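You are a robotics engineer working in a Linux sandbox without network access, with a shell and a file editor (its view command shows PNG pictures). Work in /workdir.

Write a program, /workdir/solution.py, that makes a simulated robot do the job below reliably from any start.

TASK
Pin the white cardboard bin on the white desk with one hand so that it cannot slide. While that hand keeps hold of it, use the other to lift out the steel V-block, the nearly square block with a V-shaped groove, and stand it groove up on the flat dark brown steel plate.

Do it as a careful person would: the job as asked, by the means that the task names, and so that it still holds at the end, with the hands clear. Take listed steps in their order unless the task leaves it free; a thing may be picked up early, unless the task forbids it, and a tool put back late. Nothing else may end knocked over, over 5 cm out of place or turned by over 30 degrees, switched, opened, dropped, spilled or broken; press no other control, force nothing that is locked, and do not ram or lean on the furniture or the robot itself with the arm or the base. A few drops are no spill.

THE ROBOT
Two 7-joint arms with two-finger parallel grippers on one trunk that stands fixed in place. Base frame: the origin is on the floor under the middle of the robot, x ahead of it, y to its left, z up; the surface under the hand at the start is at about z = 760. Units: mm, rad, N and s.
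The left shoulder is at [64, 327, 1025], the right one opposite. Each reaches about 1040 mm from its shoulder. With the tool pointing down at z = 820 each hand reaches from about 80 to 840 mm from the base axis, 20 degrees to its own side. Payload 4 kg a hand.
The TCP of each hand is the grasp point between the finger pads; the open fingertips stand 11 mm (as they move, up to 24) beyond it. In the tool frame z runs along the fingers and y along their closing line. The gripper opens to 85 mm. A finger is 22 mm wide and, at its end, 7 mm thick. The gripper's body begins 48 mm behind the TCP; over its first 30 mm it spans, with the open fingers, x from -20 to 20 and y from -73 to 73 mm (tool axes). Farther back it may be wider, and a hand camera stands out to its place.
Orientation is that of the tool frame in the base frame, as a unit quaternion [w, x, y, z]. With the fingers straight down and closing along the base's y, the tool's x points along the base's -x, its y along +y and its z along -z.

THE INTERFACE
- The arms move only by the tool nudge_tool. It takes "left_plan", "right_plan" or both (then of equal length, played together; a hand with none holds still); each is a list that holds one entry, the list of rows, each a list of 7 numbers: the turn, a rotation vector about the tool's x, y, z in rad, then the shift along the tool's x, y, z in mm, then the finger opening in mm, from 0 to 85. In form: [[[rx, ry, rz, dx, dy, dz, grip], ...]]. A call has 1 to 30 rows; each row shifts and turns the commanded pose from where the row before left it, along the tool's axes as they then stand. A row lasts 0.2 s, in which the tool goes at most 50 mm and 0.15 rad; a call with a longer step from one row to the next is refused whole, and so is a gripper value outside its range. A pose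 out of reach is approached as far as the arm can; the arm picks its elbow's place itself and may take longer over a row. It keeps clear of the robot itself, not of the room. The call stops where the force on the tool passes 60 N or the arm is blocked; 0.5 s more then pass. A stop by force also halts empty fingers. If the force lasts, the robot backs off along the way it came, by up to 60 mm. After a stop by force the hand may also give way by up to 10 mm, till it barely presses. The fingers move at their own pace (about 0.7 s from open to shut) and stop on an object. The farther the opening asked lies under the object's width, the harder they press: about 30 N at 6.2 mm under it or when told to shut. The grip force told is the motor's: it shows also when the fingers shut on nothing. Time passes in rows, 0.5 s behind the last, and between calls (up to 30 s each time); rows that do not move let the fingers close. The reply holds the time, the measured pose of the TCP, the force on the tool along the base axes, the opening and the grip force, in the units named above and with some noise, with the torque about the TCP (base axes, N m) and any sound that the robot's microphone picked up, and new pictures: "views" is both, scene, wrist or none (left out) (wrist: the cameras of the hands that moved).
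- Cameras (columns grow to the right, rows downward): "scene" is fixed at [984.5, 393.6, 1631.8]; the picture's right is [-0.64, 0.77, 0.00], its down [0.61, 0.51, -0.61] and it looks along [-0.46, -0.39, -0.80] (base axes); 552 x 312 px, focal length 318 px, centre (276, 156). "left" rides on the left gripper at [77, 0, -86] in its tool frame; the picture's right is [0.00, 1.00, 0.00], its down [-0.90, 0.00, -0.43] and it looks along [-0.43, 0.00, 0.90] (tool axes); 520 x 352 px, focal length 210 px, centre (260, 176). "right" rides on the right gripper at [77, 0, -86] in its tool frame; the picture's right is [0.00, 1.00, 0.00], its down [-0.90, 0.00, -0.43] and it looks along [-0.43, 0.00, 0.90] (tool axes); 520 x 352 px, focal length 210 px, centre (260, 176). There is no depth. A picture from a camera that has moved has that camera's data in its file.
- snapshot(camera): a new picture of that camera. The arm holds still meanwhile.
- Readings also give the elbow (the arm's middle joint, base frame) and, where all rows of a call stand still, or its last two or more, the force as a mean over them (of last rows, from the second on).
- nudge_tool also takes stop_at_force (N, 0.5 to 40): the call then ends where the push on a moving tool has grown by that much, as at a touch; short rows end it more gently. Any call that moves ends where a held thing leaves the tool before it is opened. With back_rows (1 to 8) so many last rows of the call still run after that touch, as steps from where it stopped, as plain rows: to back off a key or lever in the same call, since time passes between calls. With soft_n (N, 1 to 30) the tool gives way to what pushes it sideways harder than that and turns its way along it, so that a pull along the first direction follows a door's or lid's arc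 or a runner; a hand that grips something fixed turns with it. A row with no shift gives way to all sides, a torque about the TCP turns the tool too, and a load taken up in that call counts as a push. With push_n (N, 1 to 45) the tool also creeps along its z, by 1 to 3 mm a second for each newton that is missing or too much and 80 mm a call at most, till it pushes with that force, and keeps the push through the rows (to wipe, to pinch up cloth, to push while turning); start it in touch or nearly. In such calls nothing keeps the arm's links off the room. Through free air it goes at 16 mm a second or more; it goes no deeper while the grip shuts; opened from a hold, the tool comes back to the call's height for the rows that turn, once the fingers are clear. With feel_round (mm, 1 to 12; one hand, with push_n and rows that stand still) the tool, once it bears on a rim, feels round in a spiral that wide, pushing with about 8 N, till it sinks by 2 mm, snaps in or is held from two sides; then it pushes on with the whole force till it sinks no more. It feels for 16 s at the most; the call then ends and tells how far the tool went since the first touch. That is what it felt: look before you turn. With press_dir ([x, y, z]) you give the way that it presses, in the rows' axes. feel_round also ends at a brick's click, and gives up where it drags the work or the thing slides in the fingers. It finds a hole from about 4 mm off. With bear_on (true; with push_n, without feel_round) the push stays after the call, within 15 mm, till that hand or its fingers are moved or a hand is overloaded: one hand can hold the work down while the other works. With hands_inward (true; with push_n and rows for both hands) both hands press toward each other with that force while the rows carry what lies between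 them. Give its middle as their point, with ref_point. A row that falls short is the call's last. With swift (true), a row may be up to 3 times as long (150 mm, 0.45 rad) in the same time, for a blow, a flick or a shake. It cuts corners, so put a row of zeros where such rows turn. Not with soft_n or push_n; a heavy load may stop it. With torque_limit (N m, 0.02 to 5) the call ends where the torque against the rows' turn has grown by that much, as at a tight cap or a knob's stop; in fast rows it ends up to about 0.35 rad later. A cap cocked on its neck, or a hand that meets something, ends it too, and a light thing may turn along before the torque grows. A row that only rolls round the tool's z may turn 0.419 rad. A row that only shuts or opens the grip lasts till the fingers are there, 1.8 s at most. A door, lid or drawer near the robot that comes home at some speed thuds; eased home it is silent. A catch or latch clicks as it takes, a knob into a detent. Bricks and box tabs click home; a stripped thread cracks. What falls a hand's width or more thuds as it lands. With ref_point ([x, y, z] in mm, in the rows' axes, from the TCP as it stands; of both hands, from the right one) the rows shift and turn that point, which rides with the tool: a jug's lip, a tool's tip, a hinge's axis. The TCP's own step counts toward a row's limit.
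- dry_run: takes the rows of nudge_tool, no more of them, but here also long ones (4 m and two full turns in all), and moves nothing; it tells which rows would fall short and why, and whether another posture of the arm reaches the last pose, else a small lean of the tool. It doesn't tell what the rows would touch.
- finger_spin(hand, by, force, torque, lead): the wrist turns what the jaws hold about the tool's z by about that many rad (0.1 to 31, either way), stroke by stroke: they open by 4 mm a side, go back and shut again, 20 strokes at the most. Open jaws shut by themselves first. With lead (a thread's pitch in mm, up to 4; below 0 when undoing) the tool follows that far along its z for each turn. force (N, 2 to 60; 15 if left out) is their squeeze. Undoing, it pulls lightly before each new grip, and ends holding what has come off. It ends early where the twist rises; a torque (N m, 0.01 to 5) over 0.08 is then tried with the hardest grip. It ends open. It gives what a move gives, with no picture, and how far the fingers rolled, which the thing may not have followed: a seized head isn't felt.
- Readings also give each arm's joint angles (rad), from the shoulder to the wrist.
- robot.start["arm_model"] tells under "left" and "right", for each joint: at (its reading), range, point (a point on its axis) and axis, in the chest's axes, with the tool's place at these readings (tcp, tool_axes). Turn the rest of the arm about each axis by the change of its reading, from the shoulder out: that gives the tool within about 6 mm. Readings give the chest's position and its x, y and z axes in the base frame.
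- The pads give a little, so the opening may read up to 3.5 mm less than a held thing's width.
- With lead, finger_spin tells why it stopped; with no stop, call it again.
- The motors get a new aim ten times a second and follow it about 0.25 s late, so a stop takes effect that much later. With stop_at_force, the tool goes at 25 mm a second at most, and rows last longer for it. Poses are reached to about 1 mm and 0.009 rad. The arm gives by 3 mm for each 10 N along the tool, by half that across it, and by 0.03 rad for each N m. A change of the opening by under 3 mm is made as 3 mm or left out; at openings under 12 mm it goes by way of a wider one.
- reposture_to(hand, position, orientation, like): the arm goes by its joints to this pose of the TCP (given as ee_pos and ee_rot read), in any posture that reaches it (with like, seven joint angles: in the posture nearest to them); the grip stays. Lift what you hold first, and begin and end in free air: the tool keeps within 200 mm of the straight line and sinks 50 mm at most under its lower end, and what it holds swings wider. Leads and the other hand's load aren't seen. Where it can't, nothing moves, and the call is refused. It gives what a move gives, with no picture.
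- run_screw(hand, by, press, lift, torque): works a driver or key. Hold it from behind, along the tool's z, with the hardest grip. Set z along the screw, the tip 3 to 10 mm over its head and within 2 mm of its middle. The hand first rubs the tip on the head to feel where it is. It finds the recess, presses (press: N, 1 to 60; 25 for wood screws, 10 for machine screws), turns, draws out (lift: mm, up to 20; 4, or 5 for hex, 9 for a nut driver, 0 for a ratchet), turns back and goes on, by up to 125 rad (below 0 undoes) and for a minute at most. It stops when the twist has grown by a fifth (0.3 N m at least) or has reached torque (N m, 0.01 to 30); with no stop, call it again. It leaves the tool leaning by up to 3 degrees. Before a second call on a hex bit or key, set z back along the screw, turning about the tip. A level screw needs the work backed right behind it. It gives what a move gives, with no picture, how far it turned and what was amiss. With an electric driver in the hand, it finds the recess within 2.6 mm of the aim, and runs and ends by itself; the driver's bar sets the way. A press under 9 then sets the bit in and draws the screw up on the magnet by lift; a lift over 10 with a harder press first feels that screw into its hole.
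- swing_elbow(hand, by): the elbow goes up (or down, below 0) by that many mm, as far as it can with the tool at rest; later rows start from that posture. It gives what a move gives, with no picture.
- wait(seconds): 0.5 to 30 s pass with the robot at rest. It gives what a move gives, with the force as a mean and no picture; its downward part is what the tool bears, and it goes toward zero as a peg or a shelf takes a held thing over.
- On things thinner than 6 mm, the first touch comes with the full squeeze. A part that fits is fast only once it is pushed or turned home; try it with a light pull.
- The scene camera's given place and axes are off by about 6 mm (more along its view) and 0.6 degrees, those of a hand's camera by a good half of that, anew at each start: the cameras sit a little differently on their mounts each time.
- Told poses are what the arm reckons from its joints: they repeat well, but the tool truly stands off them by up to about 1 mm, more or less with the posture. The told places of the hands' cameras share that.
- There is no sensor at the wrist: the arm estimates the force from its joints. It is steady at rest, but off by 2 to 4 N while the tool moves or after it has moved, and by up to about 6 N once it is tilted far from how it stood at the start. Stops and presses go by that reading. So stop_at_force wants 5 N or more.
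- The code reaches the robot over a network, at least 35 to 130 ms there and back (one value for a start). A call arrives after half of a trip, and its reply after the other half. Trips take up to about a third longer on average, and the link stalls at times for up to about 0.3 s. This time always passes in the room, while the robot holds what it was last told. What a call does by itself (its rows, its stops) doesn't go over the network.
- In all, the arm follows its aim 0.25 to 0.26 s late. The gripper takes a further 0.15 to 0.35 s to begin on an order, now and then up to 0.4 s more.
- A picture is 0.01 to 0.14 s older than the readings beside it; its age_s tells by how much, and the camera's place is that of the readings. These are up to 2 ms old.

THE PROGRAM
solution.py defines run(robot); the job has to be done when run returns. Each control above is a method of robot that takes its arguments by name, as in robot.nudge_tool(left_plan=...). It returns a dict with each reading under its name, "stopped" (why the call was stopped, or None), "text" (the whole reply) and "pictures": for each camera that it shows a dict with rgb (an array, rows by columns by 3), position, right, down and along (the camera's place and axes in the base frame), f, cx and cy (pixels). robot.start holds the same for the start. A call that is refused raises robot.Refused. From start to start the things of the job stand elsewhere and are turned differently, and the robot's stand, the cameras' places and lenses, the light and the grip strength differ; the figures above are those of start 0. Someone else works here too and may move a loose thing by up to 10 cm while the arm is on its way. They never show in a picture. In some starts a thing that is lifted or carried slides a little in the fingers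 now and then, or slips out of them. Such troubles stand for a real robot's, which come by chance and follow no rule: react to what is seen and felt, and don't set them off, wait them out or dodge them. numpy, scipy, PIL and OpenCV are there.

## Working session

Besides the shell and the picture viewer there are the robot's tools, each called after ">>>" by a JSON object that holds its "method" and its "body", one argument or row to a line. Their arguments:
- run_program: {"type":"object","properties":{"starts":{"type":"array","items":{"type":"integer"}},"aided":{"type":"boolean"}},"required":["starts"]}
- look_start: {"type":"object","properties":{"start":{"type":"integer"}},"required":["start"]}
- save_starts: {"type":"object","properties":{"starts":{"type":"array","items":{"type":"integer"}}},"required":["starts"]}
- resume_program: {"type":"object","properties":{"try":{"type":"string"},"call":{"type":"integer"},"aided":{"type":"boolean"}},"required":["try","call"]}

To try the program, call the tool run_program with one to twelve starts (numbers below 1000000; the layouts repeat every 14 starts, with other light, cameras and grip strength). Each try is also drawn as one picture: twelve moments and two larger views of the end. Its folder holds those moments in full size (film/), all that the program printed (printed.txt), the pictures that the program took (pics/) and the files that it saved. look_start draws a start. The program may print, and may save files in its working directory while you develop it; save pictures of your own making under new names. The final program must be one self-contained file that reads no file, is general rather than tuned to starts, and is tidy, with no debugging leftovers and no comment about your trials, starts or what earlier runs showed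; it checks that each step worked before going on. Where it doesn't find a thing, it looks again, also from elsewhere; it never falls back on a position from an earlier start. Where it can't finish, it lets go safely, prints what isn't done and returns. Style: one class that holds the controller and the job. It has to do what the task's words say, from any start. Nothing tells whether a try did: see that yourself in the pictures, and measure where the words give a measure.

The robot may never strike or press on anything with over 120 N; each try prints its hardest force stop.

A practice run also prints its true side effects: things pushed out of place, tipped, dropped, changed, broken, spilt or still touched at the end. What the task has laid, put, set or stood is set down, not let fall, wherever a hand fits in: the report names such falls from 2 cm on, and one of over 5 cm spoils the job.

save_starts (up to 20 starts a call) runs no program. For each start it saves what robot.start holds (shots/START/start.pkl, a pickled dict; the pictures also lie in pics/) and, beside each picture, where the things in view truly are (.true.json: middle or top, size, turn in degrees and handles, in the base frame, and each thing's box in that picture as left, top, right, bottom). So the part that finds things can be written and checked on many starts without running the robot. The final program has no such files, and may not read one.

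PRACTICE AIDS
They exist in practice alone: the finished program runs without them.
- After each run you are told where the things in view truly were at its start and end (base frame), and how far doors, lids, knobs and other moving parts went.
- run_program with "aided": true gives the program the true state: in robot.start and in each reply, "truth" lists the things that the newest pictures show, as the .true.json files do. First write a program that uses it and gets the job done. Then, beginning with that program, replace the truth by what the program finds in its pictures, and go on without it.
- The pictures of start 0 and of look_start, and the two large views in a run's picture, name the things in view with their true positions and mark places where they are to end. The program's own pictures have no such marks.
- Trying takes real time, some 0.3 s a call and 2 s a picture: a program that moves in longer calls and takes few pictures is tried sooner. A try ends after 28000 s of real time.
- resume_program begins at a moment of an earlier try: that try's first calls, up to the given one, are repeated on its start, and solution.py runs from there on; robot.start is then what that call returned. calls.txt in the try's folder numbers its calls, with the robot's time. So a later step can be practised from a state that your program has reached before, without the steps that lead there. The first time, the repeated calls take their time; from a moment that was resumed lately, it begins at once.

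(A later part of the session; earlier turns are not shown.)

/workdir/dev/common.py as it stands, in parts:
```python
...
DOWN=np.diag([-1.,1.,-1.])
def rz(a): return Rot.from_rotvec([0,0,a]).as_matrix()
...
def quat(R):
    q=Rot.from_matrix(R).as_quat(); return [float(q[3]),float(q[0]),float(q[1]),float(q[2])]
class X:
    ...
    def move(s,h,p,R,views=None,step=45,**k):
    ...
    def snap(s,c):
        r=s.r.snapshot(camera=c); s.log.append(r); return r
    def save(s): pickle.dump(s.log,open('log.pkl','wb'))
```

>>> {"method": "run_program", "body": {
  "starts": [12],
  "aided": true
}}

```text
start 12: the program ran to its end; ended at 19 s after 22 calls; force stops 0; side effects: none; picture: runs/002_start12/film.png
truly, at the start (base frame, mm): lot bin middle [661.0, 201.0, 805.0], turned -87.0 degrees; vee block middle [601.0, 144.0, 781.0], turned -154.0 degrees; steel plate middle [754.0, -208.0, 763.0], turned 140.0 degrees; strap clamp middle [558.0, 206.0, 771.0], turned 10.0 degrees; chuck jaw middle [570.0, 273.0, 781.0], turned -22.0 degrees; shop towel middle [466.0, -415.0, 764.0], its own corners [[347.0, -334.0, 761.0], [346.0, -341.0, 762.0], [353.0, -340.0, 764.0], [358.0, -336.0, 765.0]], 27% lying open
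truly, at the end (base frame, mm): lot bin middle [661.0, 201.0, 805.0], turned -87.0 degrees; vee block middle [601.0, 144.0, 781.0], turned -154.0 degrees; steel plate middle [754.0, -208.0, 763.0], turned 140.0 degrees; strap clamp middle [558.0, 206.0, 771.0], turned 10.0 degrees; chuck jaw middle [570.0, 273.0, 781.0], turned -22.0 degrees; chuck jaw middle [724.0, 281.0, 781.0], turned 168.0 degrees; strap clamp middle [747.0, 139.0, 771.0], turned 19.0 degrees; shop towel middle [466.0, -415.0, 764.0], its own corners [[347.0, -334.0, 761.0], [346.0, -341.0, 762.0], [353.0, -340.0, 764.0], [358.0, -336.0, 765.0]], 27% lying open
.0, 761.0], [583.0, -328.0, 768.0], [347.0, -334.0, 761.0], [359.0, -515.0, 762.0]], 'top_z': 787.0, 'own_corners': [[347.0, -334.0, 761.0], [346.0, -341.0, 762.0], [353.0, -340.0, 764.0], [358.0, -336.0, 765.0]], 'lies_open': 0.27}], 'pictures': {}}
{'stopped': None, 'text': 'right hand would fall short: row 8, 9, 10 (row 8: the arm would meet the other arm; short by 24.0 mm and 0.0 rad; no clear posture reaches the last pose from here; it does with the tool turned by [0.524, 0.0, 0.0] rad about the base axes)', 'right hand would fall short': 'row 8, 9, 10 (row 8: the arm would meet the other arm; short by 24.0 mm and 0.0 rad; no clear posture reaches the last pose from here; it does with the tool turned by [0.524, 0.0, 0.0] rad about the base axes)', 'truth': [{'name': 'lot bin', 'centre': [661.0, 201.0, 805.0], 'size': [243.0, 365.0, 90.0], 'yaw': -87.0, 'tilt': 0, 'foot_top_z': [760.0, 850.0]}, {'name': 'vee block', 'centre': [601.0, 144.0, 781.0], 'size': [50.0, 44.0, 36.0], 'yaw': -154.0, 'tilt': 0, 'foot_top_z': [763.0, 799.0]}, {'name': 'steel plate', 'centre': [754.0, -208.0, 763.0], 'size': [200.0, 140.0, 6.0], 'yaw': 140.0, 'tilt':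 0, 'foot_top_z': [760.0, 766.0]}, {'name': 'strap clamp', 'centre': [558.0, 206.0, 771.0], 'size': [100.0, 32.0, 16.0], 'yaw': 10.0, 'tilt': 0, 'foot_top_z': [763.0, 779.0]}, {'name': 'chuck jaw', 'centre': [570.0, 273.0, 781.0], 'size': [78.0, 32.0, 36.0], 'yaw': -22.0, 'tilt': 0, 'foot_top_z': [763.0, 799.0]}, {'name': 'chuck jaw', 'centre': [724.0, 281.0, 781.0], 'size': [78.0, 32.0, 36.0], 'yaw': 168.0, 'tilt': 0, 'foot_top_z': [763.0, 799.0]}, {'name': 'strap clamp', 'centre': [747.0, 139.0, 771.0], 'size': [100.0, 32.0, 16.0], 'yaw': 19.0, 'tilt': 0, 'foot_top_z': [763.0, 779.0]}, {'name': 'shop towel', 'centre': [466.0, -415.0, 764.0], 'corners': [[593.0, -506.0, 761.0], [583.0, -328.0, 768.0], [347.0, -334.0, 761.0], [359.0, -515.0, 762.0]], 'top_z': 787.0, 'own_corners': [[347.0, -334.0, 761.0], [346.0, -341.0, 762.0], [353.0, -340.0, 764.0], [358.0, -336.0, 765.0]], 'lies_open': 0.27}], 'pictures': {}}
ref it found no way there; nothing moved
taken
left err [ 0.1 -0.8 -0.1] 0.01 [-0.363, 0.799, -1.216, 1.52, 0.77, 1.358, 0.649] [335.0, 445.1, 1322.0] [-0.7, 0.6, 0.4]
left err [-0.4  0.4 -0.4] 0.004 [-0.374, 0.805, -1.22, 1.517, 0.761, 1.358, 0.661] [335.0, 447.9, 1321.0] [0.6, 0.8, 0.8]
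left err [ 0.1 -0.8  0.4] 0.002 [-0.367, 0.805, -1.216, 1.511, 0.763, 1.363, 0.66] [335.9, 446.2, 1320.9] [-0.6, 2.2, 1.0]
```

```bash
cd /workdir/runs/002_start12; ls . pics film; cut -c1-420 printed.txt; cat calls.txt | cut -c1-200
```

```text
.:
calls.txt
film
film.png
log.pkl
pics
printed.txt
solution.py

film:
00_0s.png
01_6s.png
02_6s.png
03_11s.png
04_13s.png
05_13s.png
06_16s.png
07_16s.png
08_18s.png
09_19s.png
10_19s.png
11_19s.png

pics:
000_left.json
000_left.png
000_right.json
000_right.png
000_scene.json
000_scene.png
001_left.json
001_left.png
002_left.json
002_left.png
003_left.json
003_left.png
004_left.json
004_left.png
006_left.json
006_left.png
007_left.json
007_left.png
009_left.json
009_left.png
014_right.json
014_right.png
015_scene.json
015_scene.png
017_right.json
017_right.png
018_scene.json
018_scene.png
020_right.json
020_right.png
021_scene.json
021_scene.png
023_right.json
023_right.png
024_scene.json
024_scene.png
['Refused', 'start']
[{'name': 'lot bin', 'centre': [661.0, 201.0, 805.0], 'size': [243.0, 365.0, 90.0], 'yaw': -87.0, 'tilt': 0, 'foot_top_z': [760.0, 850.0]}, {'name': 'vee block', 'centre': [601.0, 144.0, 781.0], 'size': [50.0, 44.0, 36.0], 'yaw': -154.0, 'tilt': 0, 'foot_top_z': [763.0, 799.0]}, {'name': 'steel plate', 'centre': [754.0, -208.0, 763.0], 'size': [200.0, 140.0, 6.0], 'yaw': 140.0, 'tilt': 0, 'foot_top_z': [760.0, 766.0]
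left err [ 0.3 -1.1 -0.4] 0.003 [0.044, 0.843, -0.483, 0.787, 0.354, 1.573, 2.765] [372.0, 322.0, 1307.0] [-1.2, 0.0, -0.1]
time_s: 1.8
left_ee_pos: [661.3, 199.9, 999.6]
left_ee_rot: [-0.001, 0.001, 1.0, 0.0]
left_ft_force: [-1.2, 0.0, -0.1]
left_torque: [0.01, -0.3, 0.04]
left_opening: 85.3
left_finger_force: 0.0
left_joint angles: [0.044, 0.843, -0.483, 0.787, 0.354, 1.573, 2.765]
left_elbow: [372.0, 322.0, 1307.0]
right_ee_pos: [436.9, -143.2, 1081.5]
right_ee_rot: [0.0, 0.0, 1.0, 0.0]
right_ft_force: [0.8, -0.1, -0.4]
right_torque: [-0.08, 0.07, -0.05]
right_opening: 85.3
right_finger_force: 0.0
right_joint angles: [-0.037, 0.337, -0.707, 1.421, 0.218, 1.463, 2.475]
right_elbow: [194.9, -342.1, 1422.8]
left joints allow a turn about the tool's z of: [0.349, -6.283]
chest position: [0.0, 0.1, 1024.8]
chest axes: [[1.0, 0.0, 0.0], [0.0, 1.0, 0.0], [0.0, 0.0, 1.0]]
dict_keys(['stopped', 'text', 'time_s', 'left_ee_pos', 'left_ee_rot', 'left_ft_force', 'left_torque', 'left_opening', 'left_finger_force', 'left_joint angles', 'left_elbow', 'right_ee_pos', 'right_ee_rot', 'right_ft_force', 'right_torque', 'right_opening', 'right_finger_force', 'right_joint angles', 'right_elbow', "left joints allow a turn about the tool's z of", 'chest position', 'chest axes', 'truth', 'pictures'])
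left err [0.  0.5 0.7] 0.002 [0.105, 1.058, -0.447, 0.442, 0.389, 1.679, 2.85] [424.0, 298.1, 1234.1] [-0.8, -0.3, 1.1]
left err [-0.5  0.5 -0.2] 0.004 [0.096, 0.836, -0.478, 1.147, 0.372, 1.237, 2.587] [369.0, 307.0, 1308.8] [0.9, -0.2, 1.2]
left err [0.8 0.3 0.7] 0.008 [0.133, 0.801, -0.377, 1.253, 0.288, 1.141, 2.157] [359.0, 295.9, 1319.1] [0.6, -0.1, 1.2]
left err [-0.4 -0.3 -0.9] 0.089 [-0.159, 1.443, -1.864, 1.25, 1.543, 1.888, 3.056] [469.1, 410.1, 1083.8] [-0.1, 1.0, -0.2]
left err [ 0.7 -0.6 -0.6] 0.007 [-0.058, 1.052, -1.477, 0.592, 1.19, 1.948, 2.557] [420.8, 361.9, 1238.9] [0.4, 1.1, 2.2]
left err [ 0.3  2.  -0.4] 0.009 [-0.417, 1.011, -1.538, 1.517, 1.009, 1.569, 2.058] [377.9, 484.1, 1254.0] [-0.3, -1.3, 0.2]
{'stopped': None, 'text': 'every row is in reach', 'every row is in reach': '', 'truth': [{'name': 'lot bin', 'centre': [661.0, 201.0, 805.0], 'size': [243.0, 365.0, 90.0], 'yaw': -87.0, 'tilt': 0, 'foot_top_z': [760.0, 850.0]}, {'name': 'vee block', 'centre': [601.0, 144.0, 781.0], 'size': [50.0, 44.0, 36.0], 'yaw': -154.0, 'tilt': 0, 'foot_top_z': [763.0, 799.0]}, {'name': 'steel plate', 'centre': [754.0, -208.0, 7
{'stopped': None, 'text': 'right hand would fall short: row 2, 3 (row 2: joint 4 at its end (1 is at the shoulder); short by 180.0 mm and 0.0 rad; no clear posture reaches the last pose from here)', 'right hand would fall short': 'row 2, 3 (row 2: joint 4 at its end (1 is at the shoulder); short by 180.0 mm and 0.0 rad; no clear posture reaches the last pose from here)', 'truth': [{'name': 'lot bin', 'centre': [661.0
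{'stopped': None, 'text': 'right hand would fall short: row 8, 9, 10 (row 8: the arm would meet the other arm; short by 24.0 mm and 0.0 rad; no clear posture reaches the last pose from here; it does with the tool turned by [0.524, 0.0, 0.0] rad about the base axes)', 'right hand would fall short': 'row 8, 9, 10 (row 8: the arm would meet the other arm; short by 24.0 mm and 0.0 rad; no clear posture reaches the last p
ref it found no way there; nothing moved
taken
left err [ 0.1 -0.8 -0.1] 0.01 [-0.363, 0.799, -1.216, 1.52, 0.77, 1.358, 0.649] [335.0, 445.1, 1322.0] [-0.7, 0.6, 0.4]
left err [-0.4  0.4 -0.4] 0.004 [-0.374, 0.805, -1.22, 1.517, 0.761, 1.358, 0.661] [335.0, 447.9, 1321.0] [0.6, 0.8, 0.8]
left err [ 0.1 -0.8  0.4] 0.002 [-0.367, 0.805, -1.216, 1.511, 0.763, 1.363, 0.66] [335.9, 446.2, 1320.9] [-0.6, 2.2, 1.0]
1 1.8 s nudge_tool
2 2.7 s nudge_tool
3 4.2 s nudge_tool
4 5.5 s nudge_tool
5 9.1 s nudge_tool
6 11.3 s nudge_tool
7 12.9 s nudge_tool
8 13.0 s dry_run
9 13.0 s dry_run
10 13.1 s dry_run
11 13.1 s snapshot
12 13.2 s snapshot
13 16.1 s nudge_tool
14 16.2 s snapshot
15 16.2 s snapshot
16 17.5 s nudge_tool
17 17.5 s snapshot
18 17.6 s snapshot
19 18.9 s nudge_tool
20 18.9 s snapshot
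21 18.9 s snapshot
```

View /workdir/runs/002_start12/film.png

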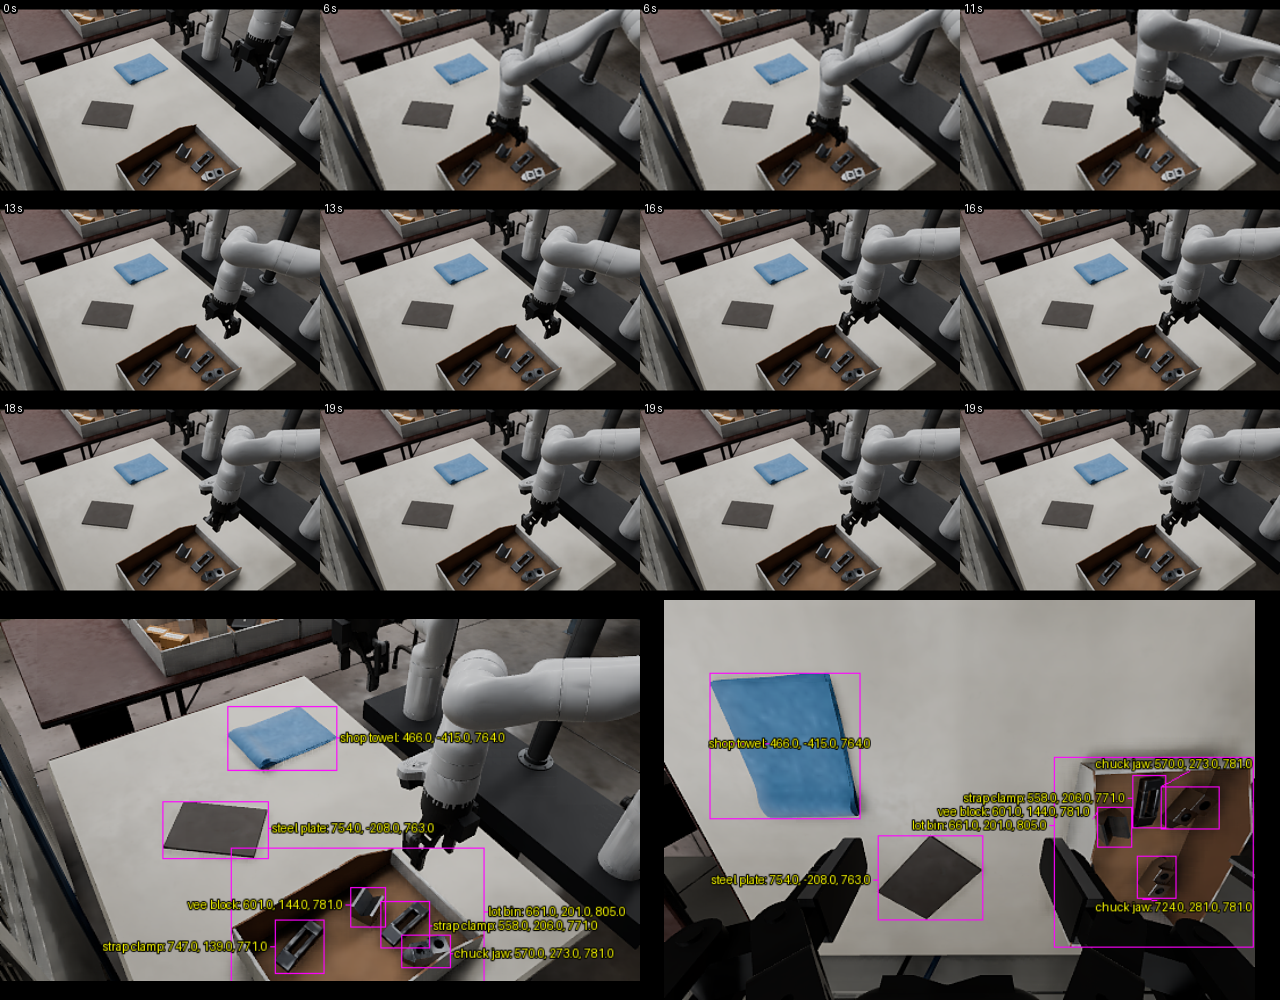

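```bash
cd /workdir; cat > dev/mont.py <<'EOF'
import sys
from PIL import Image
def mont(files,out,cols=2,scale=1.5):
    ims=[Image.open(f).convert('RGB') if isinstance(f,str) else Image.fromarray(f) for f in files]
    w=int(max(i.width for i in ims)*scale);h=int(max(i.height for i in ims)*scale)
    M=Image.new('RGB',(w*cols,h*((len(ims)+cols-1)//cols)))
    for k,i in enumerate(ims): M.paste(i.resize((int(i.width*scale),int(i.height*scale)),Image.LANCZOS),((k%cols)*w,(k//cols)*h))
    M.save(out)
if __name__=='__main__': mont(sys.argv[4:],sys.argv[1],int(sys.argv[2]),float(sys.argv[3]))
EOF
python3 dev/mont.py v/a.png 2 1.5 runs/002_start12/pics/00[1-7]_left.png
```

```text
(no output)
```

View /workdir/v/a.png

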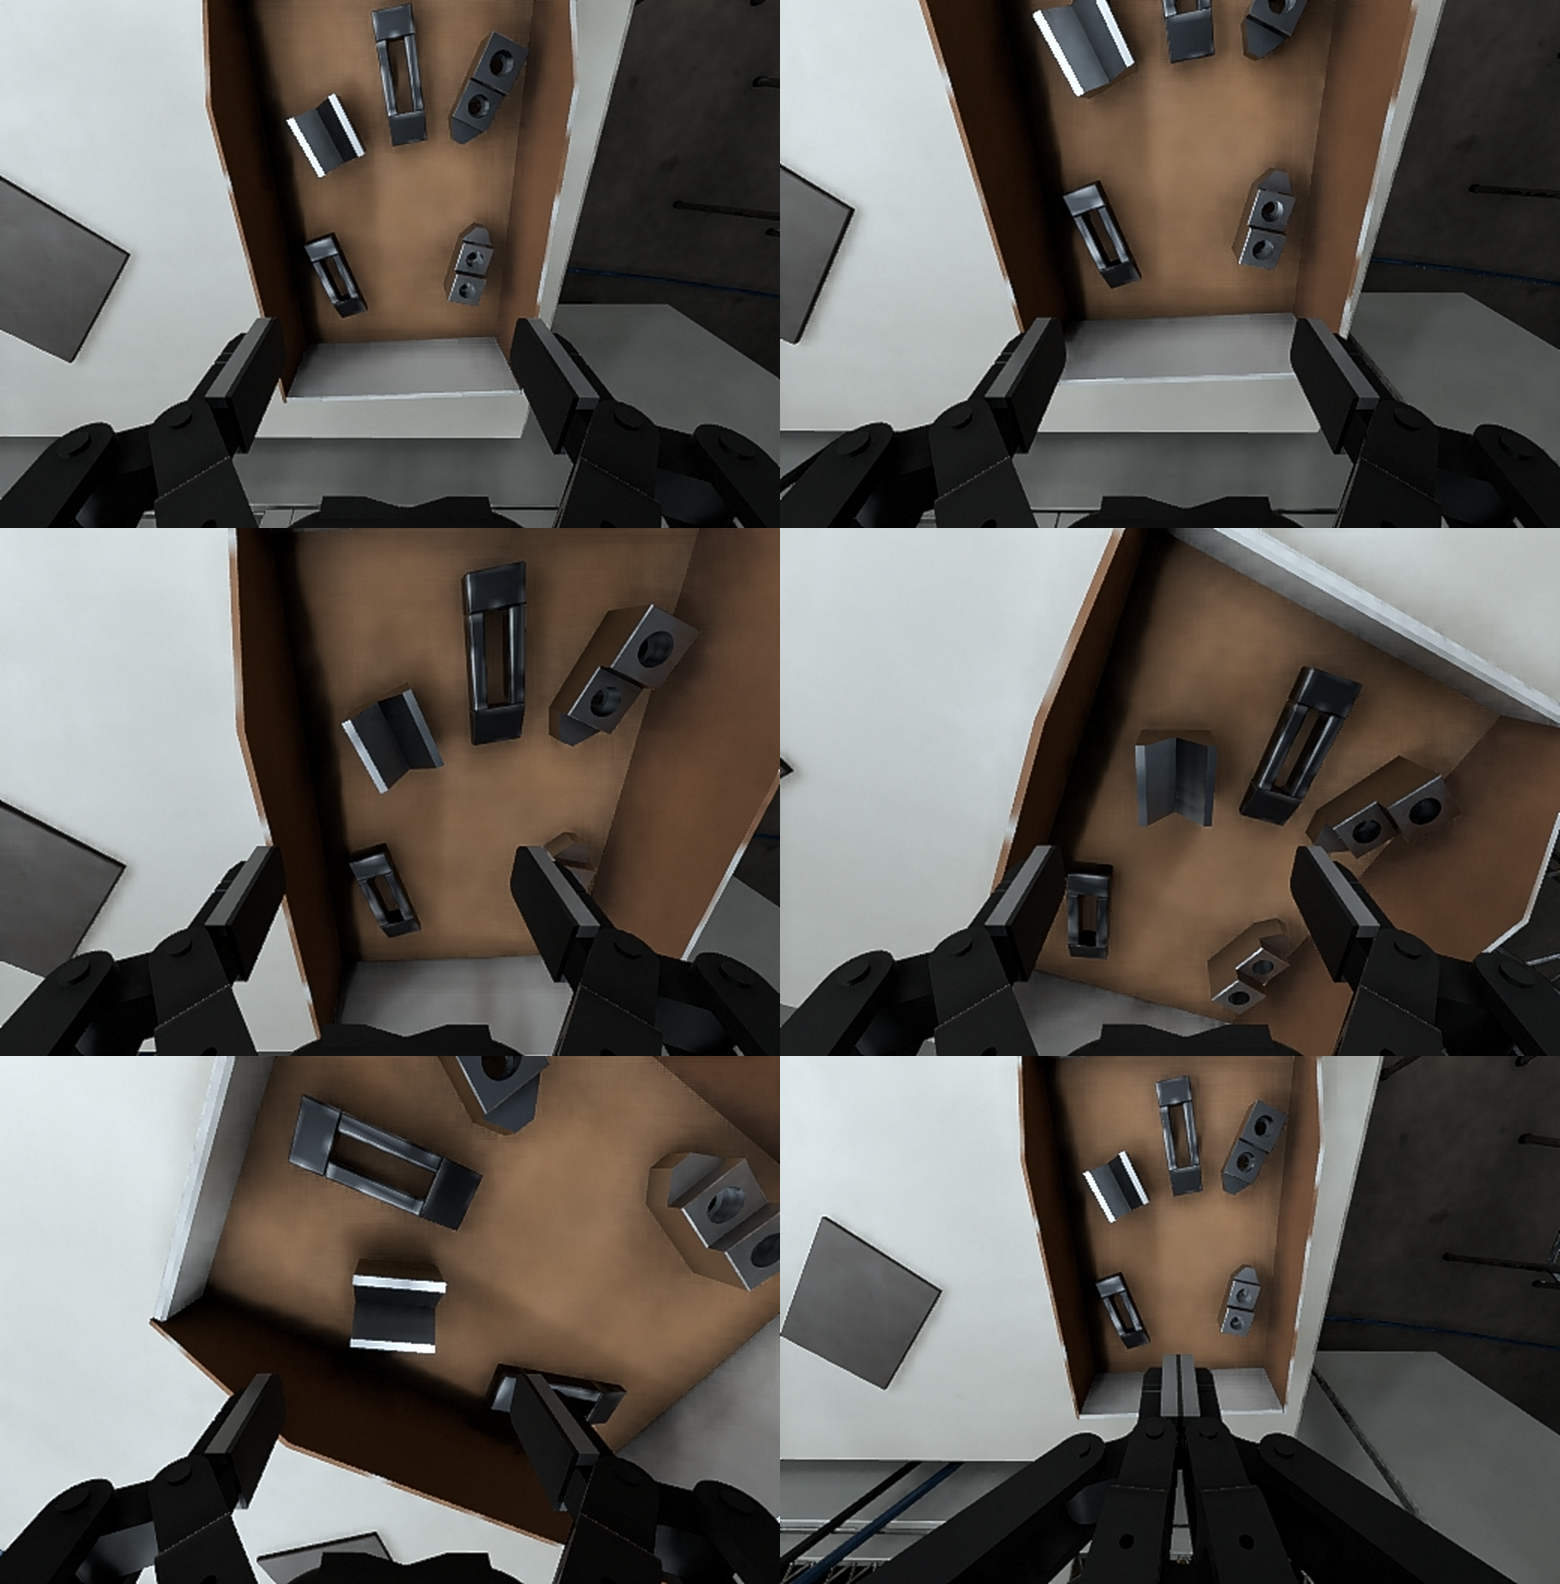

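```bash
cd /workdir; cat > dev/zero.py <<'EOF'
import pickle,numpy as np
from scipy.spatial.transform import Rotation as Rot
np.set_printoptions(precision=3,suppress=True,linewidth=200)
for s in range(20):
    d=pickle.load(open(f'shots/{s}/start.pkl','rb'))
    print(s,d['left_joint angles'],d['right_joint angles'])
    if s>1: continue
    for h in('left','right'):
        m=d['arm_model'][h];P=np.array(m['point']);A=np.array(m['axis']);A/=np.linalg.norm(A,axis=1)[:,None];t=np.array(m['tcp']);T=np.array(m['tool_axes']).T
        for i in range(7):
            R=Rot.from_rotvec(-A[i]*m['at'][i]).as_matrix()
            P[i+1:]=(P[i+1:]-P[i])@R.T+P[i];A[i+1:]=A[i+1:]@R.T;t=R@(t-P[i])+P[i];T=R@T
        if s==0: print(np.c_[P,A],t,T)
EOF
python3 dev/zero.py
```

```text
0 [2.189, -0.428, 1.421, 1.564, 0.424, 1.637, 2.388] [-0.03, 0.319, -0.644, 1.518, 0.195, 1.368, 2.513]
[[  60.     330.    -128.4      0.       0.      -1.   ]
 [  59.979  335.382    0.       0.       1.       0.   ]
 [  60.035  341.751  210.33     0.      -0.       1.   ]
 [  60.049  335.425  420.804   -0.       1.       0.   ]
 [  60.105  328.957  629.203    0.      -0.       1.   ]
 [  60.133  328.808  735.212    0.       1.       0.   ]
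 [  60.215  328.648  902.712    0.      -0.       1.   ]] [  60.17   328.719 1044.713] [[-1. -0.  0.]
 [ 0. -1. -0.]
 [ 0. -0.  1.]]
[[  60.    -330.    -128.4      0.       0.       1.   ]
 [  59.959 -335.404   -0.      -0.       1.       0.   ]
 [  60.012 -341.765  210.424   -0.      -0.      -1.   ]
 [  60.023 -335.347  420.719   -0.       1.      -0.   ]
 [  59.984 -328.966  629.162    0.       0.      -1.   ]
 [  59.969 -328.887  735.094   -0.       1.       0.   ]
 [  59.977 -328.631  902.593   -0.       0.      -1.   ]] [  60.06  -328.637 1044.594] [[-1.  0.  0.]
 [-0. -1. -0.]
 [ 0. -0.  1.]]
1 [-0.206, 0.499, -0.824, 1.346, 0.361, 1.449, 2.545] [-0.543, 0.578, -1.225, 1.499, 0.545, 1.445, 2.443]
2 [0.272, 0.29, 0.496, 1.452, -0.136, 1.435, -2.918] [0.346, 0.386, -0.344, 1.21, 0.127, 1.567, 2.475]
3 [-0.188, 0.305, -0.438, 1.581, 0.133, 1.286, 2.873] [0.113, 0.323, -0.541, 1.285, 0.166, 1.578, 2.512]
4 [-0.969, 0.527, -1.59, 1.459, 0.531, 1.676, 2.578] [0.768, 0.335, -0.026, 1.4, 0.009, 1.407, 2.347]
5 [2.143, -0.41, 1.412, 1.592, 0.405, 1.614, 2.416] [-0.037, 0.267, -0.613, 1.375, 0.152, 1.55, 2.58]
6 [-0.538, 0.485, -1.084, 1.532, 0.435, 1.384, 2.564] [-0.225, 0.218, -0.724, 1.506, 0.145, 1.471, 2.639]
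7 [0.003, 0.269, -0.567, 1.41, 0.143, 1.504, 2.578] [-0.386, 0.527, -1.044, 1.401, 0.452, 1.466, 2.498]
8 [0.054, 0.148, -0.33, 1.438, 0.049, 1.562, 2.759] [0.278, 0.386, -0.405, 1.347, 0.148, 1.438, 2.466]
9 [-0.7, 0.541, -1.66, 1.496, 0.543, 1.681, 2.232] [-0.157, 0.323, -0.808, 1.464, 0.232, 1.454, 2.489]
10 [-0.101, 0.257, -0.665, 1.429, 0.157, 1.51, 2.587] [0.061, 0.323, -0.588, 1.351, 0.178, 1.522, 2.506]
11 [-0.531, 0.658, -1.351, 1.454, 0.641, 1.529, 2.346] [0.188, 0.3, -0.412, 1.285, 0.119, 1.58, 2.559]
12 [-0.091, 0.22, -0.595, 1.442, 0.122, 1.515, 2.642] [-0.037, 0.337, -0.707, 1.419, 0.218, 1.463, 2.475]
13 [-0.211, 0.187, -0.675, 1.452, 0.117, 1.543, 2.683] [-0.318, 0.456, -0.86, 1.415, 0.344, 1.424, 2.601]
14 [-0.506, 0.651, -1.335, 1.428, 0.63, 1.543, 2.351] [-0.162, 0.536, -0.831, 1.321, 0.391, 1.447, 2.496]
15 [-0.211, 0.478, -0.798, 1.347, 0.339, 1.456, 2.574] [-0.171, 0.267, -0.761, 1.396, 0.183, 1.55, 2.566]
16 [0.852, 0.227, 1.051, 1.518, -0.197, 1.508, -2.943] [0.03, 0.37, -0.665, 1.456, 0.229, 1.391, 2.442]
17 [0.028, 0.206, -0.428, 1.529, 0.086, 1.428, 2.683] [-0.016, 0.262, -0.593, 1.347, 0.147, 1.574, 2.581]
18 [0.534, 0.297, 1.114, 1.511, -0.267, 1.496, -2.56] [0.665, 0.29, -0.113, 1.412, 0.033, 1.442, 2.363]
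19 [-0.799, 0.588, -1.527, 1.463, 0.59, 1.635, 2.468] [0.026, 0.55, -0.632, 1.264, 0.318, 1.424, 2.51]
```

```bash
cd /workdir; cat > dev/kin.py <<'EOF'
def Rz(a):
    a=np.asarray(a,float);c,s,o=np.cos(a),np.sin(a),np.zeros_like(a)
    return np.stack([c,-s,o,s,c,o,o,o,o+1],-1).reshape(a.shape+(3,3))
def Ry(a):
    a=np.asarray(a,float);c,s,o=np.cos(a),np.sin(a),np.zeros_like(a)
    return np.stack([c,o,s,o,o+1,o,-s,o,c],-1).reshape(a.shape+(3,3))
def ik(h,p,R,sw):
    sg=1 if h=='left' else -1
    S=np.array([60,330*sg,1025.]);W=np.array(p)-309.5*R[:,2];d=W-S;L=np.linalg.norm(d);u=d/L
    up=np.array([0,0,1.])-u*u[2];up/=np.linalg.norm(up);side=np.cross(up,u)*sg
    a=(420.8**2-314.3**2+L*L)/(2*L);hh=np.sqrt(max(420.8**2-a*a,1))
    e=u*a+hh*(np.cos(sw)*up+np.sin(sw)*side)
    a1=np.arctan2(e[1],e[0]);a2=np.arccos(e[2]/420.8);M=Rz(a1)@Ry(a2);f=M.T@(d-e)
    a3=np.arctan2(f[1],f[0]);a4=np.arctan2(np.hypot(*f[:2]),f[2]);M=M@Rz(a3)@Ry(a4)
    G=M.T@R@Rz(np.pi);a5=np.arctan2(G[1,2],G[0,2]);a6=np.arccos(G[2,2]);a7=np.arctan2(G[2,1],-G[2,0])
    return np.array([-sg*a1,a2,sg*a3,a4,sg*a5,a6,sg*a7]),L
def look_R(eye,target,up):
    al=np.array(target,float)-eye; al/=np.linalg.norm(al)
    r=np.cross(al,up); r/=np.linalg.norm(r); d=np.cross(al,r)
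    C=np.c_[r,d,al]; Ct=np.array([[0,1,0],[-.901,0,-.434],[-.434,0,.901]]).T
    R=Rot.from_matrix(C@Ct.T).as_matrix()
    return np.array(eye)-R@[77,0,-86],R
EOF
cat dev/common.py dev/kin.py > solution.py; cat >> solution.py <<'EOF'
def run(robot):
    x=X(robot)
    def rep(h,p,R,sw=0.4):
        q,L=ik(h,p,R,sw); print('like',q.round(2),L)
        try:
            x.last=robot.reposture_to(hand=h,position=list(map(float,p)),orientation=quat(R),like=q.tolist()); print(x.last['time_s'],x.last[h+'_joint angles'],x.last[h+'_ee_pos'],x.last[h+'_elbow'],x.last['stopped'])
        except robot.Refused as e: print('ref',e)
    c=[560,200,1000]
    x.move('left',c,DOWN)
    p,R=look_R([560,-60,1150],[560,200,1040],[0,0,1]); print(p,R.round(2))
    rep('right',[450,-250,1080],rz(-np.pi/2)@DOWN)
    rep('right',p,R)
    x.snap('right')
    for g in (85,60,30,0):
        x.grip['left']=g
        x.move('left',c,rz(np.pi/2)@DOWN); x.move('left',c,rz(np.pi/2)@DOWN,'wrist'); x.snap('right')
    x.grip['left']=60
    x.move('left',c,rz(np.pi)@DOWN);x.snap('right')
    x.move('left',c,rz(1.5*np.pi)@DOWN);x.snap('right')
    x.save()
EOF
```

```text
(no output)
```

>>> {"method": "run_program", "body": {
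  "starts": [12],
  "aided": true
}}

```text
start 12: the program ran to its end; ended at 28 s after 20 calls; force stops 0; side effects: none; picture: runs/003_start12/film.png
truly, at the start (base frame, mm): lot bin middle [661.0, 201.0, 805.0], turned -87.0 degrees; vee block middle [601.0, 144.0, 781.0], turned -154.0 degrees; steel plate middle [754.0, -208.0, 763.0], turned 140.0 degrees; strap clamp middle [558.0, 206.0, 771.0], turned 10.0 degrees; chuck jaw middle [570.0, 273.0, 781.0], turned -22.0 degrees; shop towel middle [466.0, -415.0, 764.0], its own corners [[347.0, -334.0, 761.0], [346.0, -341.0, 762.0], [353.0, -340.0, 764.0], [358.0, -336.0, 765.0]], 27% lying open
truly, at the end (base frame, mm): lot bin middle [661.0, 201.0, 805.0], turned -87.0 degrees; vee block middle [601.0, 144.0, 781.0], turned -154.0 degrees; steel plate middle [754.0, -208.0, 763.0], turned 140.0 degrees; strap clamp middle [558.0, 206.0, 771.0], turned 10.0 degrees; chuck jaw middle [570.0, 273.0, 781.0], turned -22.0 degrees; chuck jaw middle [724.0, 281.0, 781.0], turned 168.0 degrees; strap clamp middle [747.0, 139.0, 771.0], turned 19.0 degrees
left err [ 0.4 -0.8 -0.4] 0.002 [-0.038, 0.59, -0.524, 1.276, 0.286, 1.351, 2.67] [291.0, 345.0, 1376.0] [-1.6, 0.3, 1.3]
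[ 560.           29.6427847  1077.27331198] [[ 0.    1.    0.  ]
 [-0.05 -0.    1.  ]
 [ 1.   -0.    0.05]]
like [-0.56  0.34 -1.06  1.51  0.29  1.47  1.06] 539.7779636109648
6.2 [-0.539, 0.372, -1.061, 1.491, 0.325, 1.468, 1.042] [449.9, -250.0, 1079.8] [182.2, -412.9, 1419.1] None
like [-0.22  0.89 -0.52  1.65 -1.46  1.22  2.48] 503.9212736171091
12.1 [-0.22, 0.906, -0.532, 1.639, -1.443, 1.204, 2.48] [560.4, 29.8, 1077.9] [379.8, -407.9, 1286.9] None
left err [ 0.2  0.  -0.5] 0.005 [0.154, 0.541, -0.168, 1.286, 0.086, 1.325, 1.248] [274.0, 302.2, 1386.1] [-0.2, 1.6, -0.2]
left err [ 0.2  0.  -0.3] 0.005 [0.152, 0.541, -0.169, 1.286, 0.086, 1.325, 1.251] [274.0, 303.1, 1386.0] [-0.2, 1.4, -0.3]
left err [ 0.3 -0.1  0.6] 0.009 [0.157, 0.538, -0.168, 1.286, 0.094, 1.325, 1.253] [273.1, 302.0, 1386.9] [0.7, 1.2, 1.1]
left err [-0.7  0.8 -0.2] 0.009 [0.148, 0.532, -0.171, 1.3, 0.084, 1.311, 1.253] [270.9, 303.9, 1388.0] [0.1, 0.9, 0.0]
left err [-0.1 -0.3  0. ] 0.005 [0.159, 0.538, -0.168, 1.292, 0.093, 1.321, 1.244] [273.0, 302.1, 1387.0] [-1.1, 1.2, 2.1]
left err [-0.1 -0.1  0.1] 0.007 [0.152, 0.539, -0.169, 1.288, 0.086, 1.325, 1.251] [274.1, 302.8, 1386.0] [-1.2, 1.8, 0.0]
left err [-0.1 -0.3  0.1] 0.009 [0.157, 0.538, -0.169, 1.292, 0.094, 1.321, 1.253] [273.0, 302.1, 1387.1] [0.2, 1.7, -0.2]
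left err [-0.1  0.   0.1] 0.004 [0.152, 0.539, -0.169, 1.286, 0.086, 1.325, 1.251] [274.1, 303.1, 1386.2] [0.2, 0.8, -1.4]
left err [0.5 0.  0.3] 0.006 [0.377, 0.527, 0.215, 1.302, -0.113, 1.319, -0.166] [260.0, 257.0, 1388.0] [1.1, 0.2, -1.3]
left err [ 0.4  0.3 -0.1] 0.007 [0.572, 0.565, 0.564, 1.304, -0.295, 1.36, -1.585] [255.0, 211.9, 1377.8] [0.2, -1.4, -0.2]
```

```bash
cd /workdir; cat > dev/rect.py <<'EOF'
import pickle,numpy as np,cv2,sys
sys.path.insert(0,'dev')
from common import *
from mont import mont
L=pickle.load(open('runs/003_start12/log.pkl','rb'))
out=[];last=None
for r in L:
    if 'left_ee_pos' in r: last=r
    if 'right' in r['pictures']:
        c=r['pictures']['right'];q=last['left_ee_rot'];p=np.array(last['left_ee_pos']);R=Rot.from_quat([*q[1:],q[0]]).as_matrix()
        ax=0 if abs(R[0,0])>.7 else 1
        s=2.0
        u,v=np.meshgrid(np.arange(-130,130,1/s),np.arange(-260,40,1/s))
        P=p+u[...,None]*R[:,ax]+v[...,None]*R[:,2]-c['position']
        z=P@c['along'];im=cv2.remap(c['rgb'],(P@c['right']/z*c['f']+c['cx']-.5).astype('f'),(P@c['down']/z*c['f']+c['cy']-.5).astype('f'),cv2.INTER_CUBIC)
        im=(255*(im/255.)**.5).astype('uint8')
        for k in range(-120,121,40): cv2.line(im,(int((k+130)*s),0),(int((k+130)*s),600),(255,255,0),1); cv2.putText(im,'xy'[ax]+str(k),(int((k+130)*s),595),0,.4,(255,0,0))
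        for k in range(-240,41,40): cv2.line(im,(0,int((k+260)*s)),(520,int((k+260)*s)),(255,255,0),1); cv2.putText(im,str(k),(0,int((k+260)*s)),0,.4,(255,0,0))
        out.append(im)
print(len(out))
mont([out[i] for i in(0,5,1,2,4,6)],'v/a.png',3,1)
EOF
python3 dev/rect.py
```

```text
7
```

View /workdir/v/a.png

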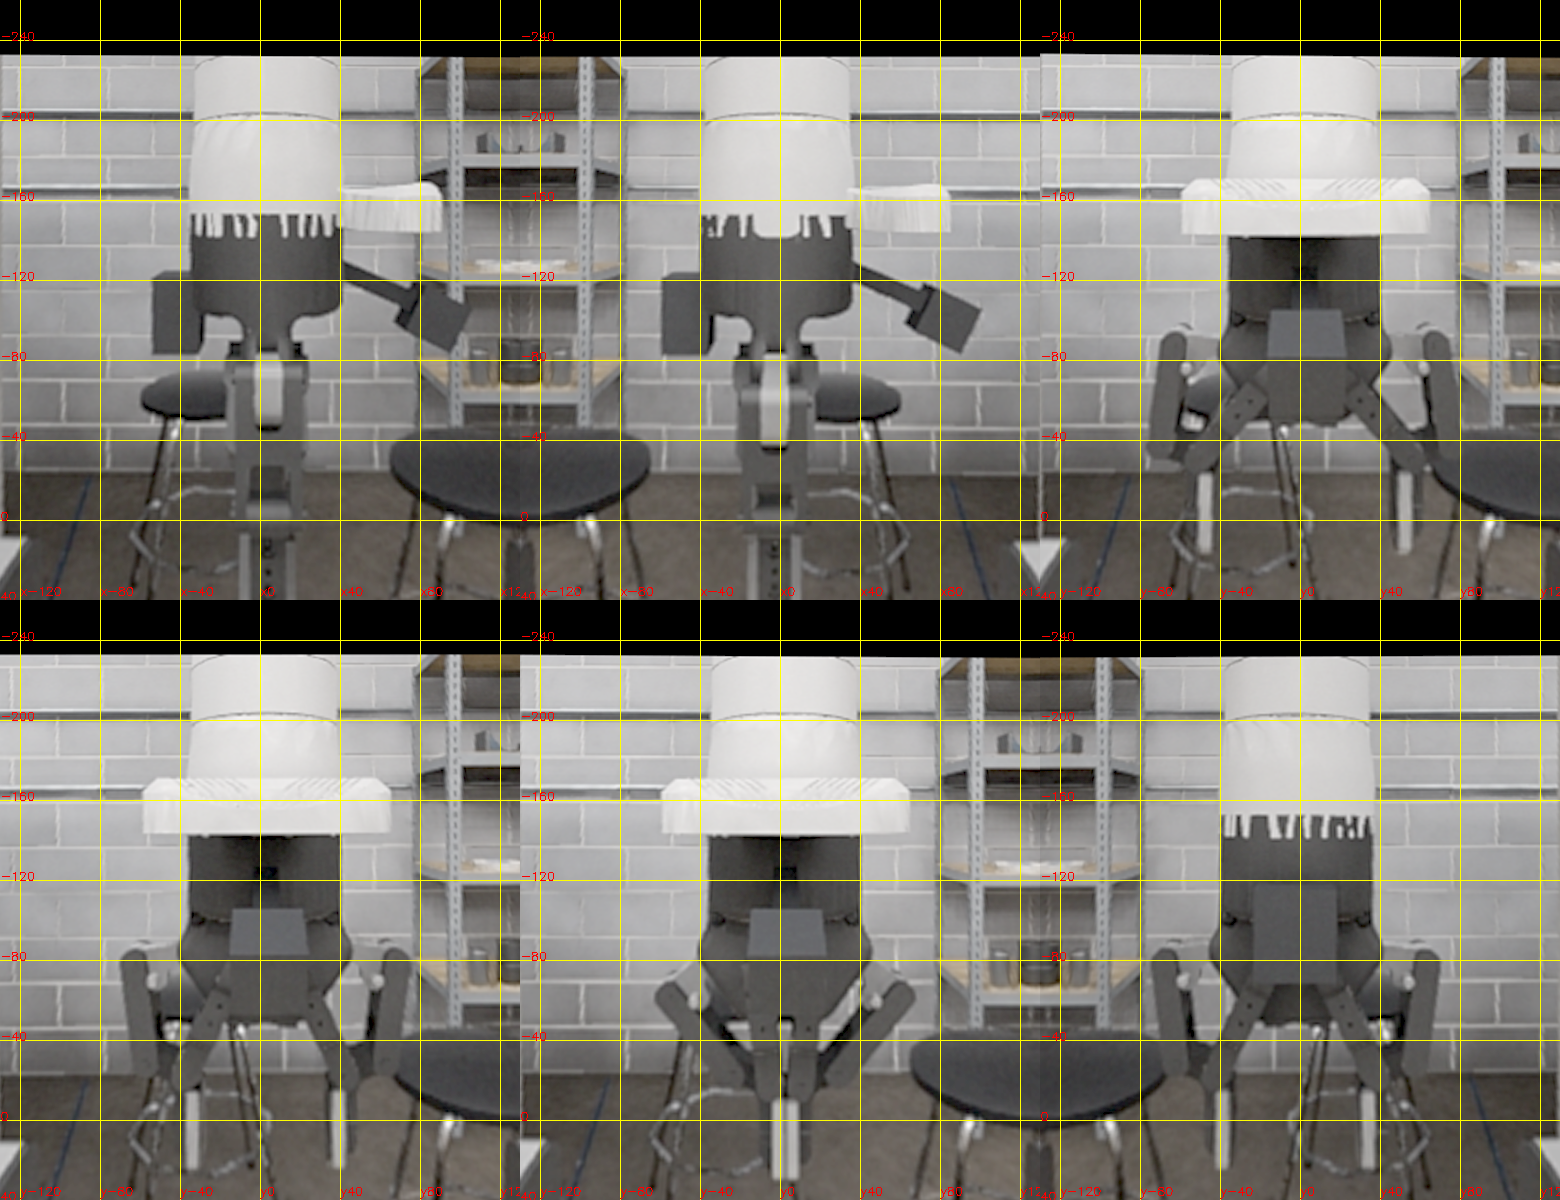

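```bash
cd /workdir; cat > dev/rect2.py <<'EOF'
import pickle,numpy as np,cv2,sys
sys.path.insert(0,'dev')
from common import *
from mont import mont
from scipy.optimize import least_squares
L=pickle.load(open('runs/002_start12/log.pkl','rb'))
C=[r['pictures']['left'] for r in L if 'left' in r['pictures']]
Rb=rz(np.radians(-87));b=np.array([661,201,760.])
def ray(c,u,v):
    d=c['along']+(u-c['cx'])/c['f']*c['right']+(v-c['cy'])/c['f']*c['down'];return d/np.linalg.norm(d)
def tri(obs):
    A=np.zeros((3,3));B=np.zeros(3)
    for X,Y in obs:
        i=(Y//528)*2+X//780;c=C[i];d=ray(c,X%780/1.5,Y%528/1.5);M=np.eye(3)-np.outer(d,d);A+=M;B+=M@c['position']
    return np.linalg.solve(A,B)
for n,o in dict(kink=[(207,105),(240,730),(1038,718),(1023,1160)],kinkL=[(575,90),(1321,1148)],backtop=[(286,400),(320,1036),(1079,1415)],backfloorL=[(496,338),(1294,314),(565,957),(1264,1368)],frontfloorL=[(1498,716),(1498,716)]).items():
    try: print(n,(Rb.T@(tri(o)-b)).round(1))
    except Exception as e: print(n,e)
def onz(X,Y,z):
    i=(Y//528)*2+X//780;c=C[i];d=ray(c,X%780/1.5,Y%528/1.5);return Rb.T@(c['position']+d*(z-c['position'][2])/d[2]-b)
print('front floor',onz(1498,716,763),onz(205,1296,763),onz(1172,536,763))
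for z in (800,805,810,815,820): print(z,onz(150,1320,z),onz(158,1317,z),onz(166,1317,z),onz(1230,530,z),onz(1208,530,z))
Rv=rz(np.radians(-154));v=np.array([601,144,763.])
for n,o in dict(c1=[(287,121),(342,722),(1135,745),(351,1348)],c2=[(319,177),(384,793),(1140,825),(434,1353)],c3=[(365,153),(443,766),(1211,826),(446,1282)],c4=[(335,95),(411,689),(1217,748),(355,1275)],g=[(338,166),(409,768),(1174,813),(436,1313)]).items(): print(n,(Rv.T@(tri(o)-v)).round(1))
out=[]
for c in C[:6]:
    s=6;u,w=np.meshgrid(np.arange(-42,42,1/s),np.arange(-42,42,1/s))
    P=v+[0,0,36]+u[...,None]*Rv[:,0]+w[...,None]*Rv[:,1]-c['position']
    z=P@c['along'];im=cv2.remap(c['rgb'],(P@c['right']/z*c['f']+c['cx']-.5).astype('f'),(P@c['down']/z*c['f']+c['cy']-.5).astype('f'),cv2.INTER_CUBIC)
    im=(255*(im/255.)**.6).astype('uint8')
    for k in range(-40,41,10):
        for j in range(-40,41,10): cv2.circle(im,((k+42)*s,(j+42)*s),1,(255,255,0),-1)
    out.append(im)
mont(out,'v/a.png',3,.8)
EOF
python3 dev/rect2.py
```

```text
kink [118.6 -89.1  91. ]
kinkL [-118.   -84.8  104.2]
backtop [132.5 208.3  63.1]
backfloorL [-120.7  184.3    7. ]
frontfloorL [ -88.8 -168.6   39.7]
front floor [-126.56705362 -176.5967089     3.        ] [ 115.62608398 -175.73461084    3.        ] [ 104.07485531 -178.70333989    3.        ]
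800 [ 122.22086935 -186.69369904   40.        ] [ 118.06025605 -182.95523665   40.        ] [ 115.89714474 -178.86566844   40.        ] [  78.70149895 -181.82616205   40.        ] [  87.28777401 -178.13819826   40.        ]
805 [ 118.16669785 -184.11797526   45.        ] [ 114.13110298 -180.49184647   45.        ] [ 112.032989   -176.52516192   45.        ] [  78.87148156 -180.33693718   45.        ] [  87.20266823 -176.75853857   45.        ]
810 [ 114.11252635 -181.54225148   50.        ] [ 110.20194991 -178.0284563    50.        ] [ 108.16883327 -174.18465541   50.        ] [  79.04146417 -178.84771232   50.        ] [  87.11756245 -175.37887888   50.        ]
815 [ 110.05835485 -178.9665277    55.        ] [ 106.27279684 -175.56506613   55.        ] [ 104.30467754 -171.8441489    55.        ] [  79.21144677 -177.35848745   55.        ] [  87.03245668 -173.99921919   55.        ]
820 [ 106.00418335 -176.39080392   60.        ] [ 102.34364377 -173.10167595   60.        ] [ 100.4405218  -169.50364239   60.        ] [  79.38142938 -175.86926259   60.        ] [  86.9473509 -172.6195595   60.       ]
c1 [24.2 21.2 38.3]
c2 [-26.5  19.9  40. ]
c3 [-27.2 -23.9  37.9]
c4 [ 23.2 -24.   37.9]
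g [-25.9   0.5  25.1]
```

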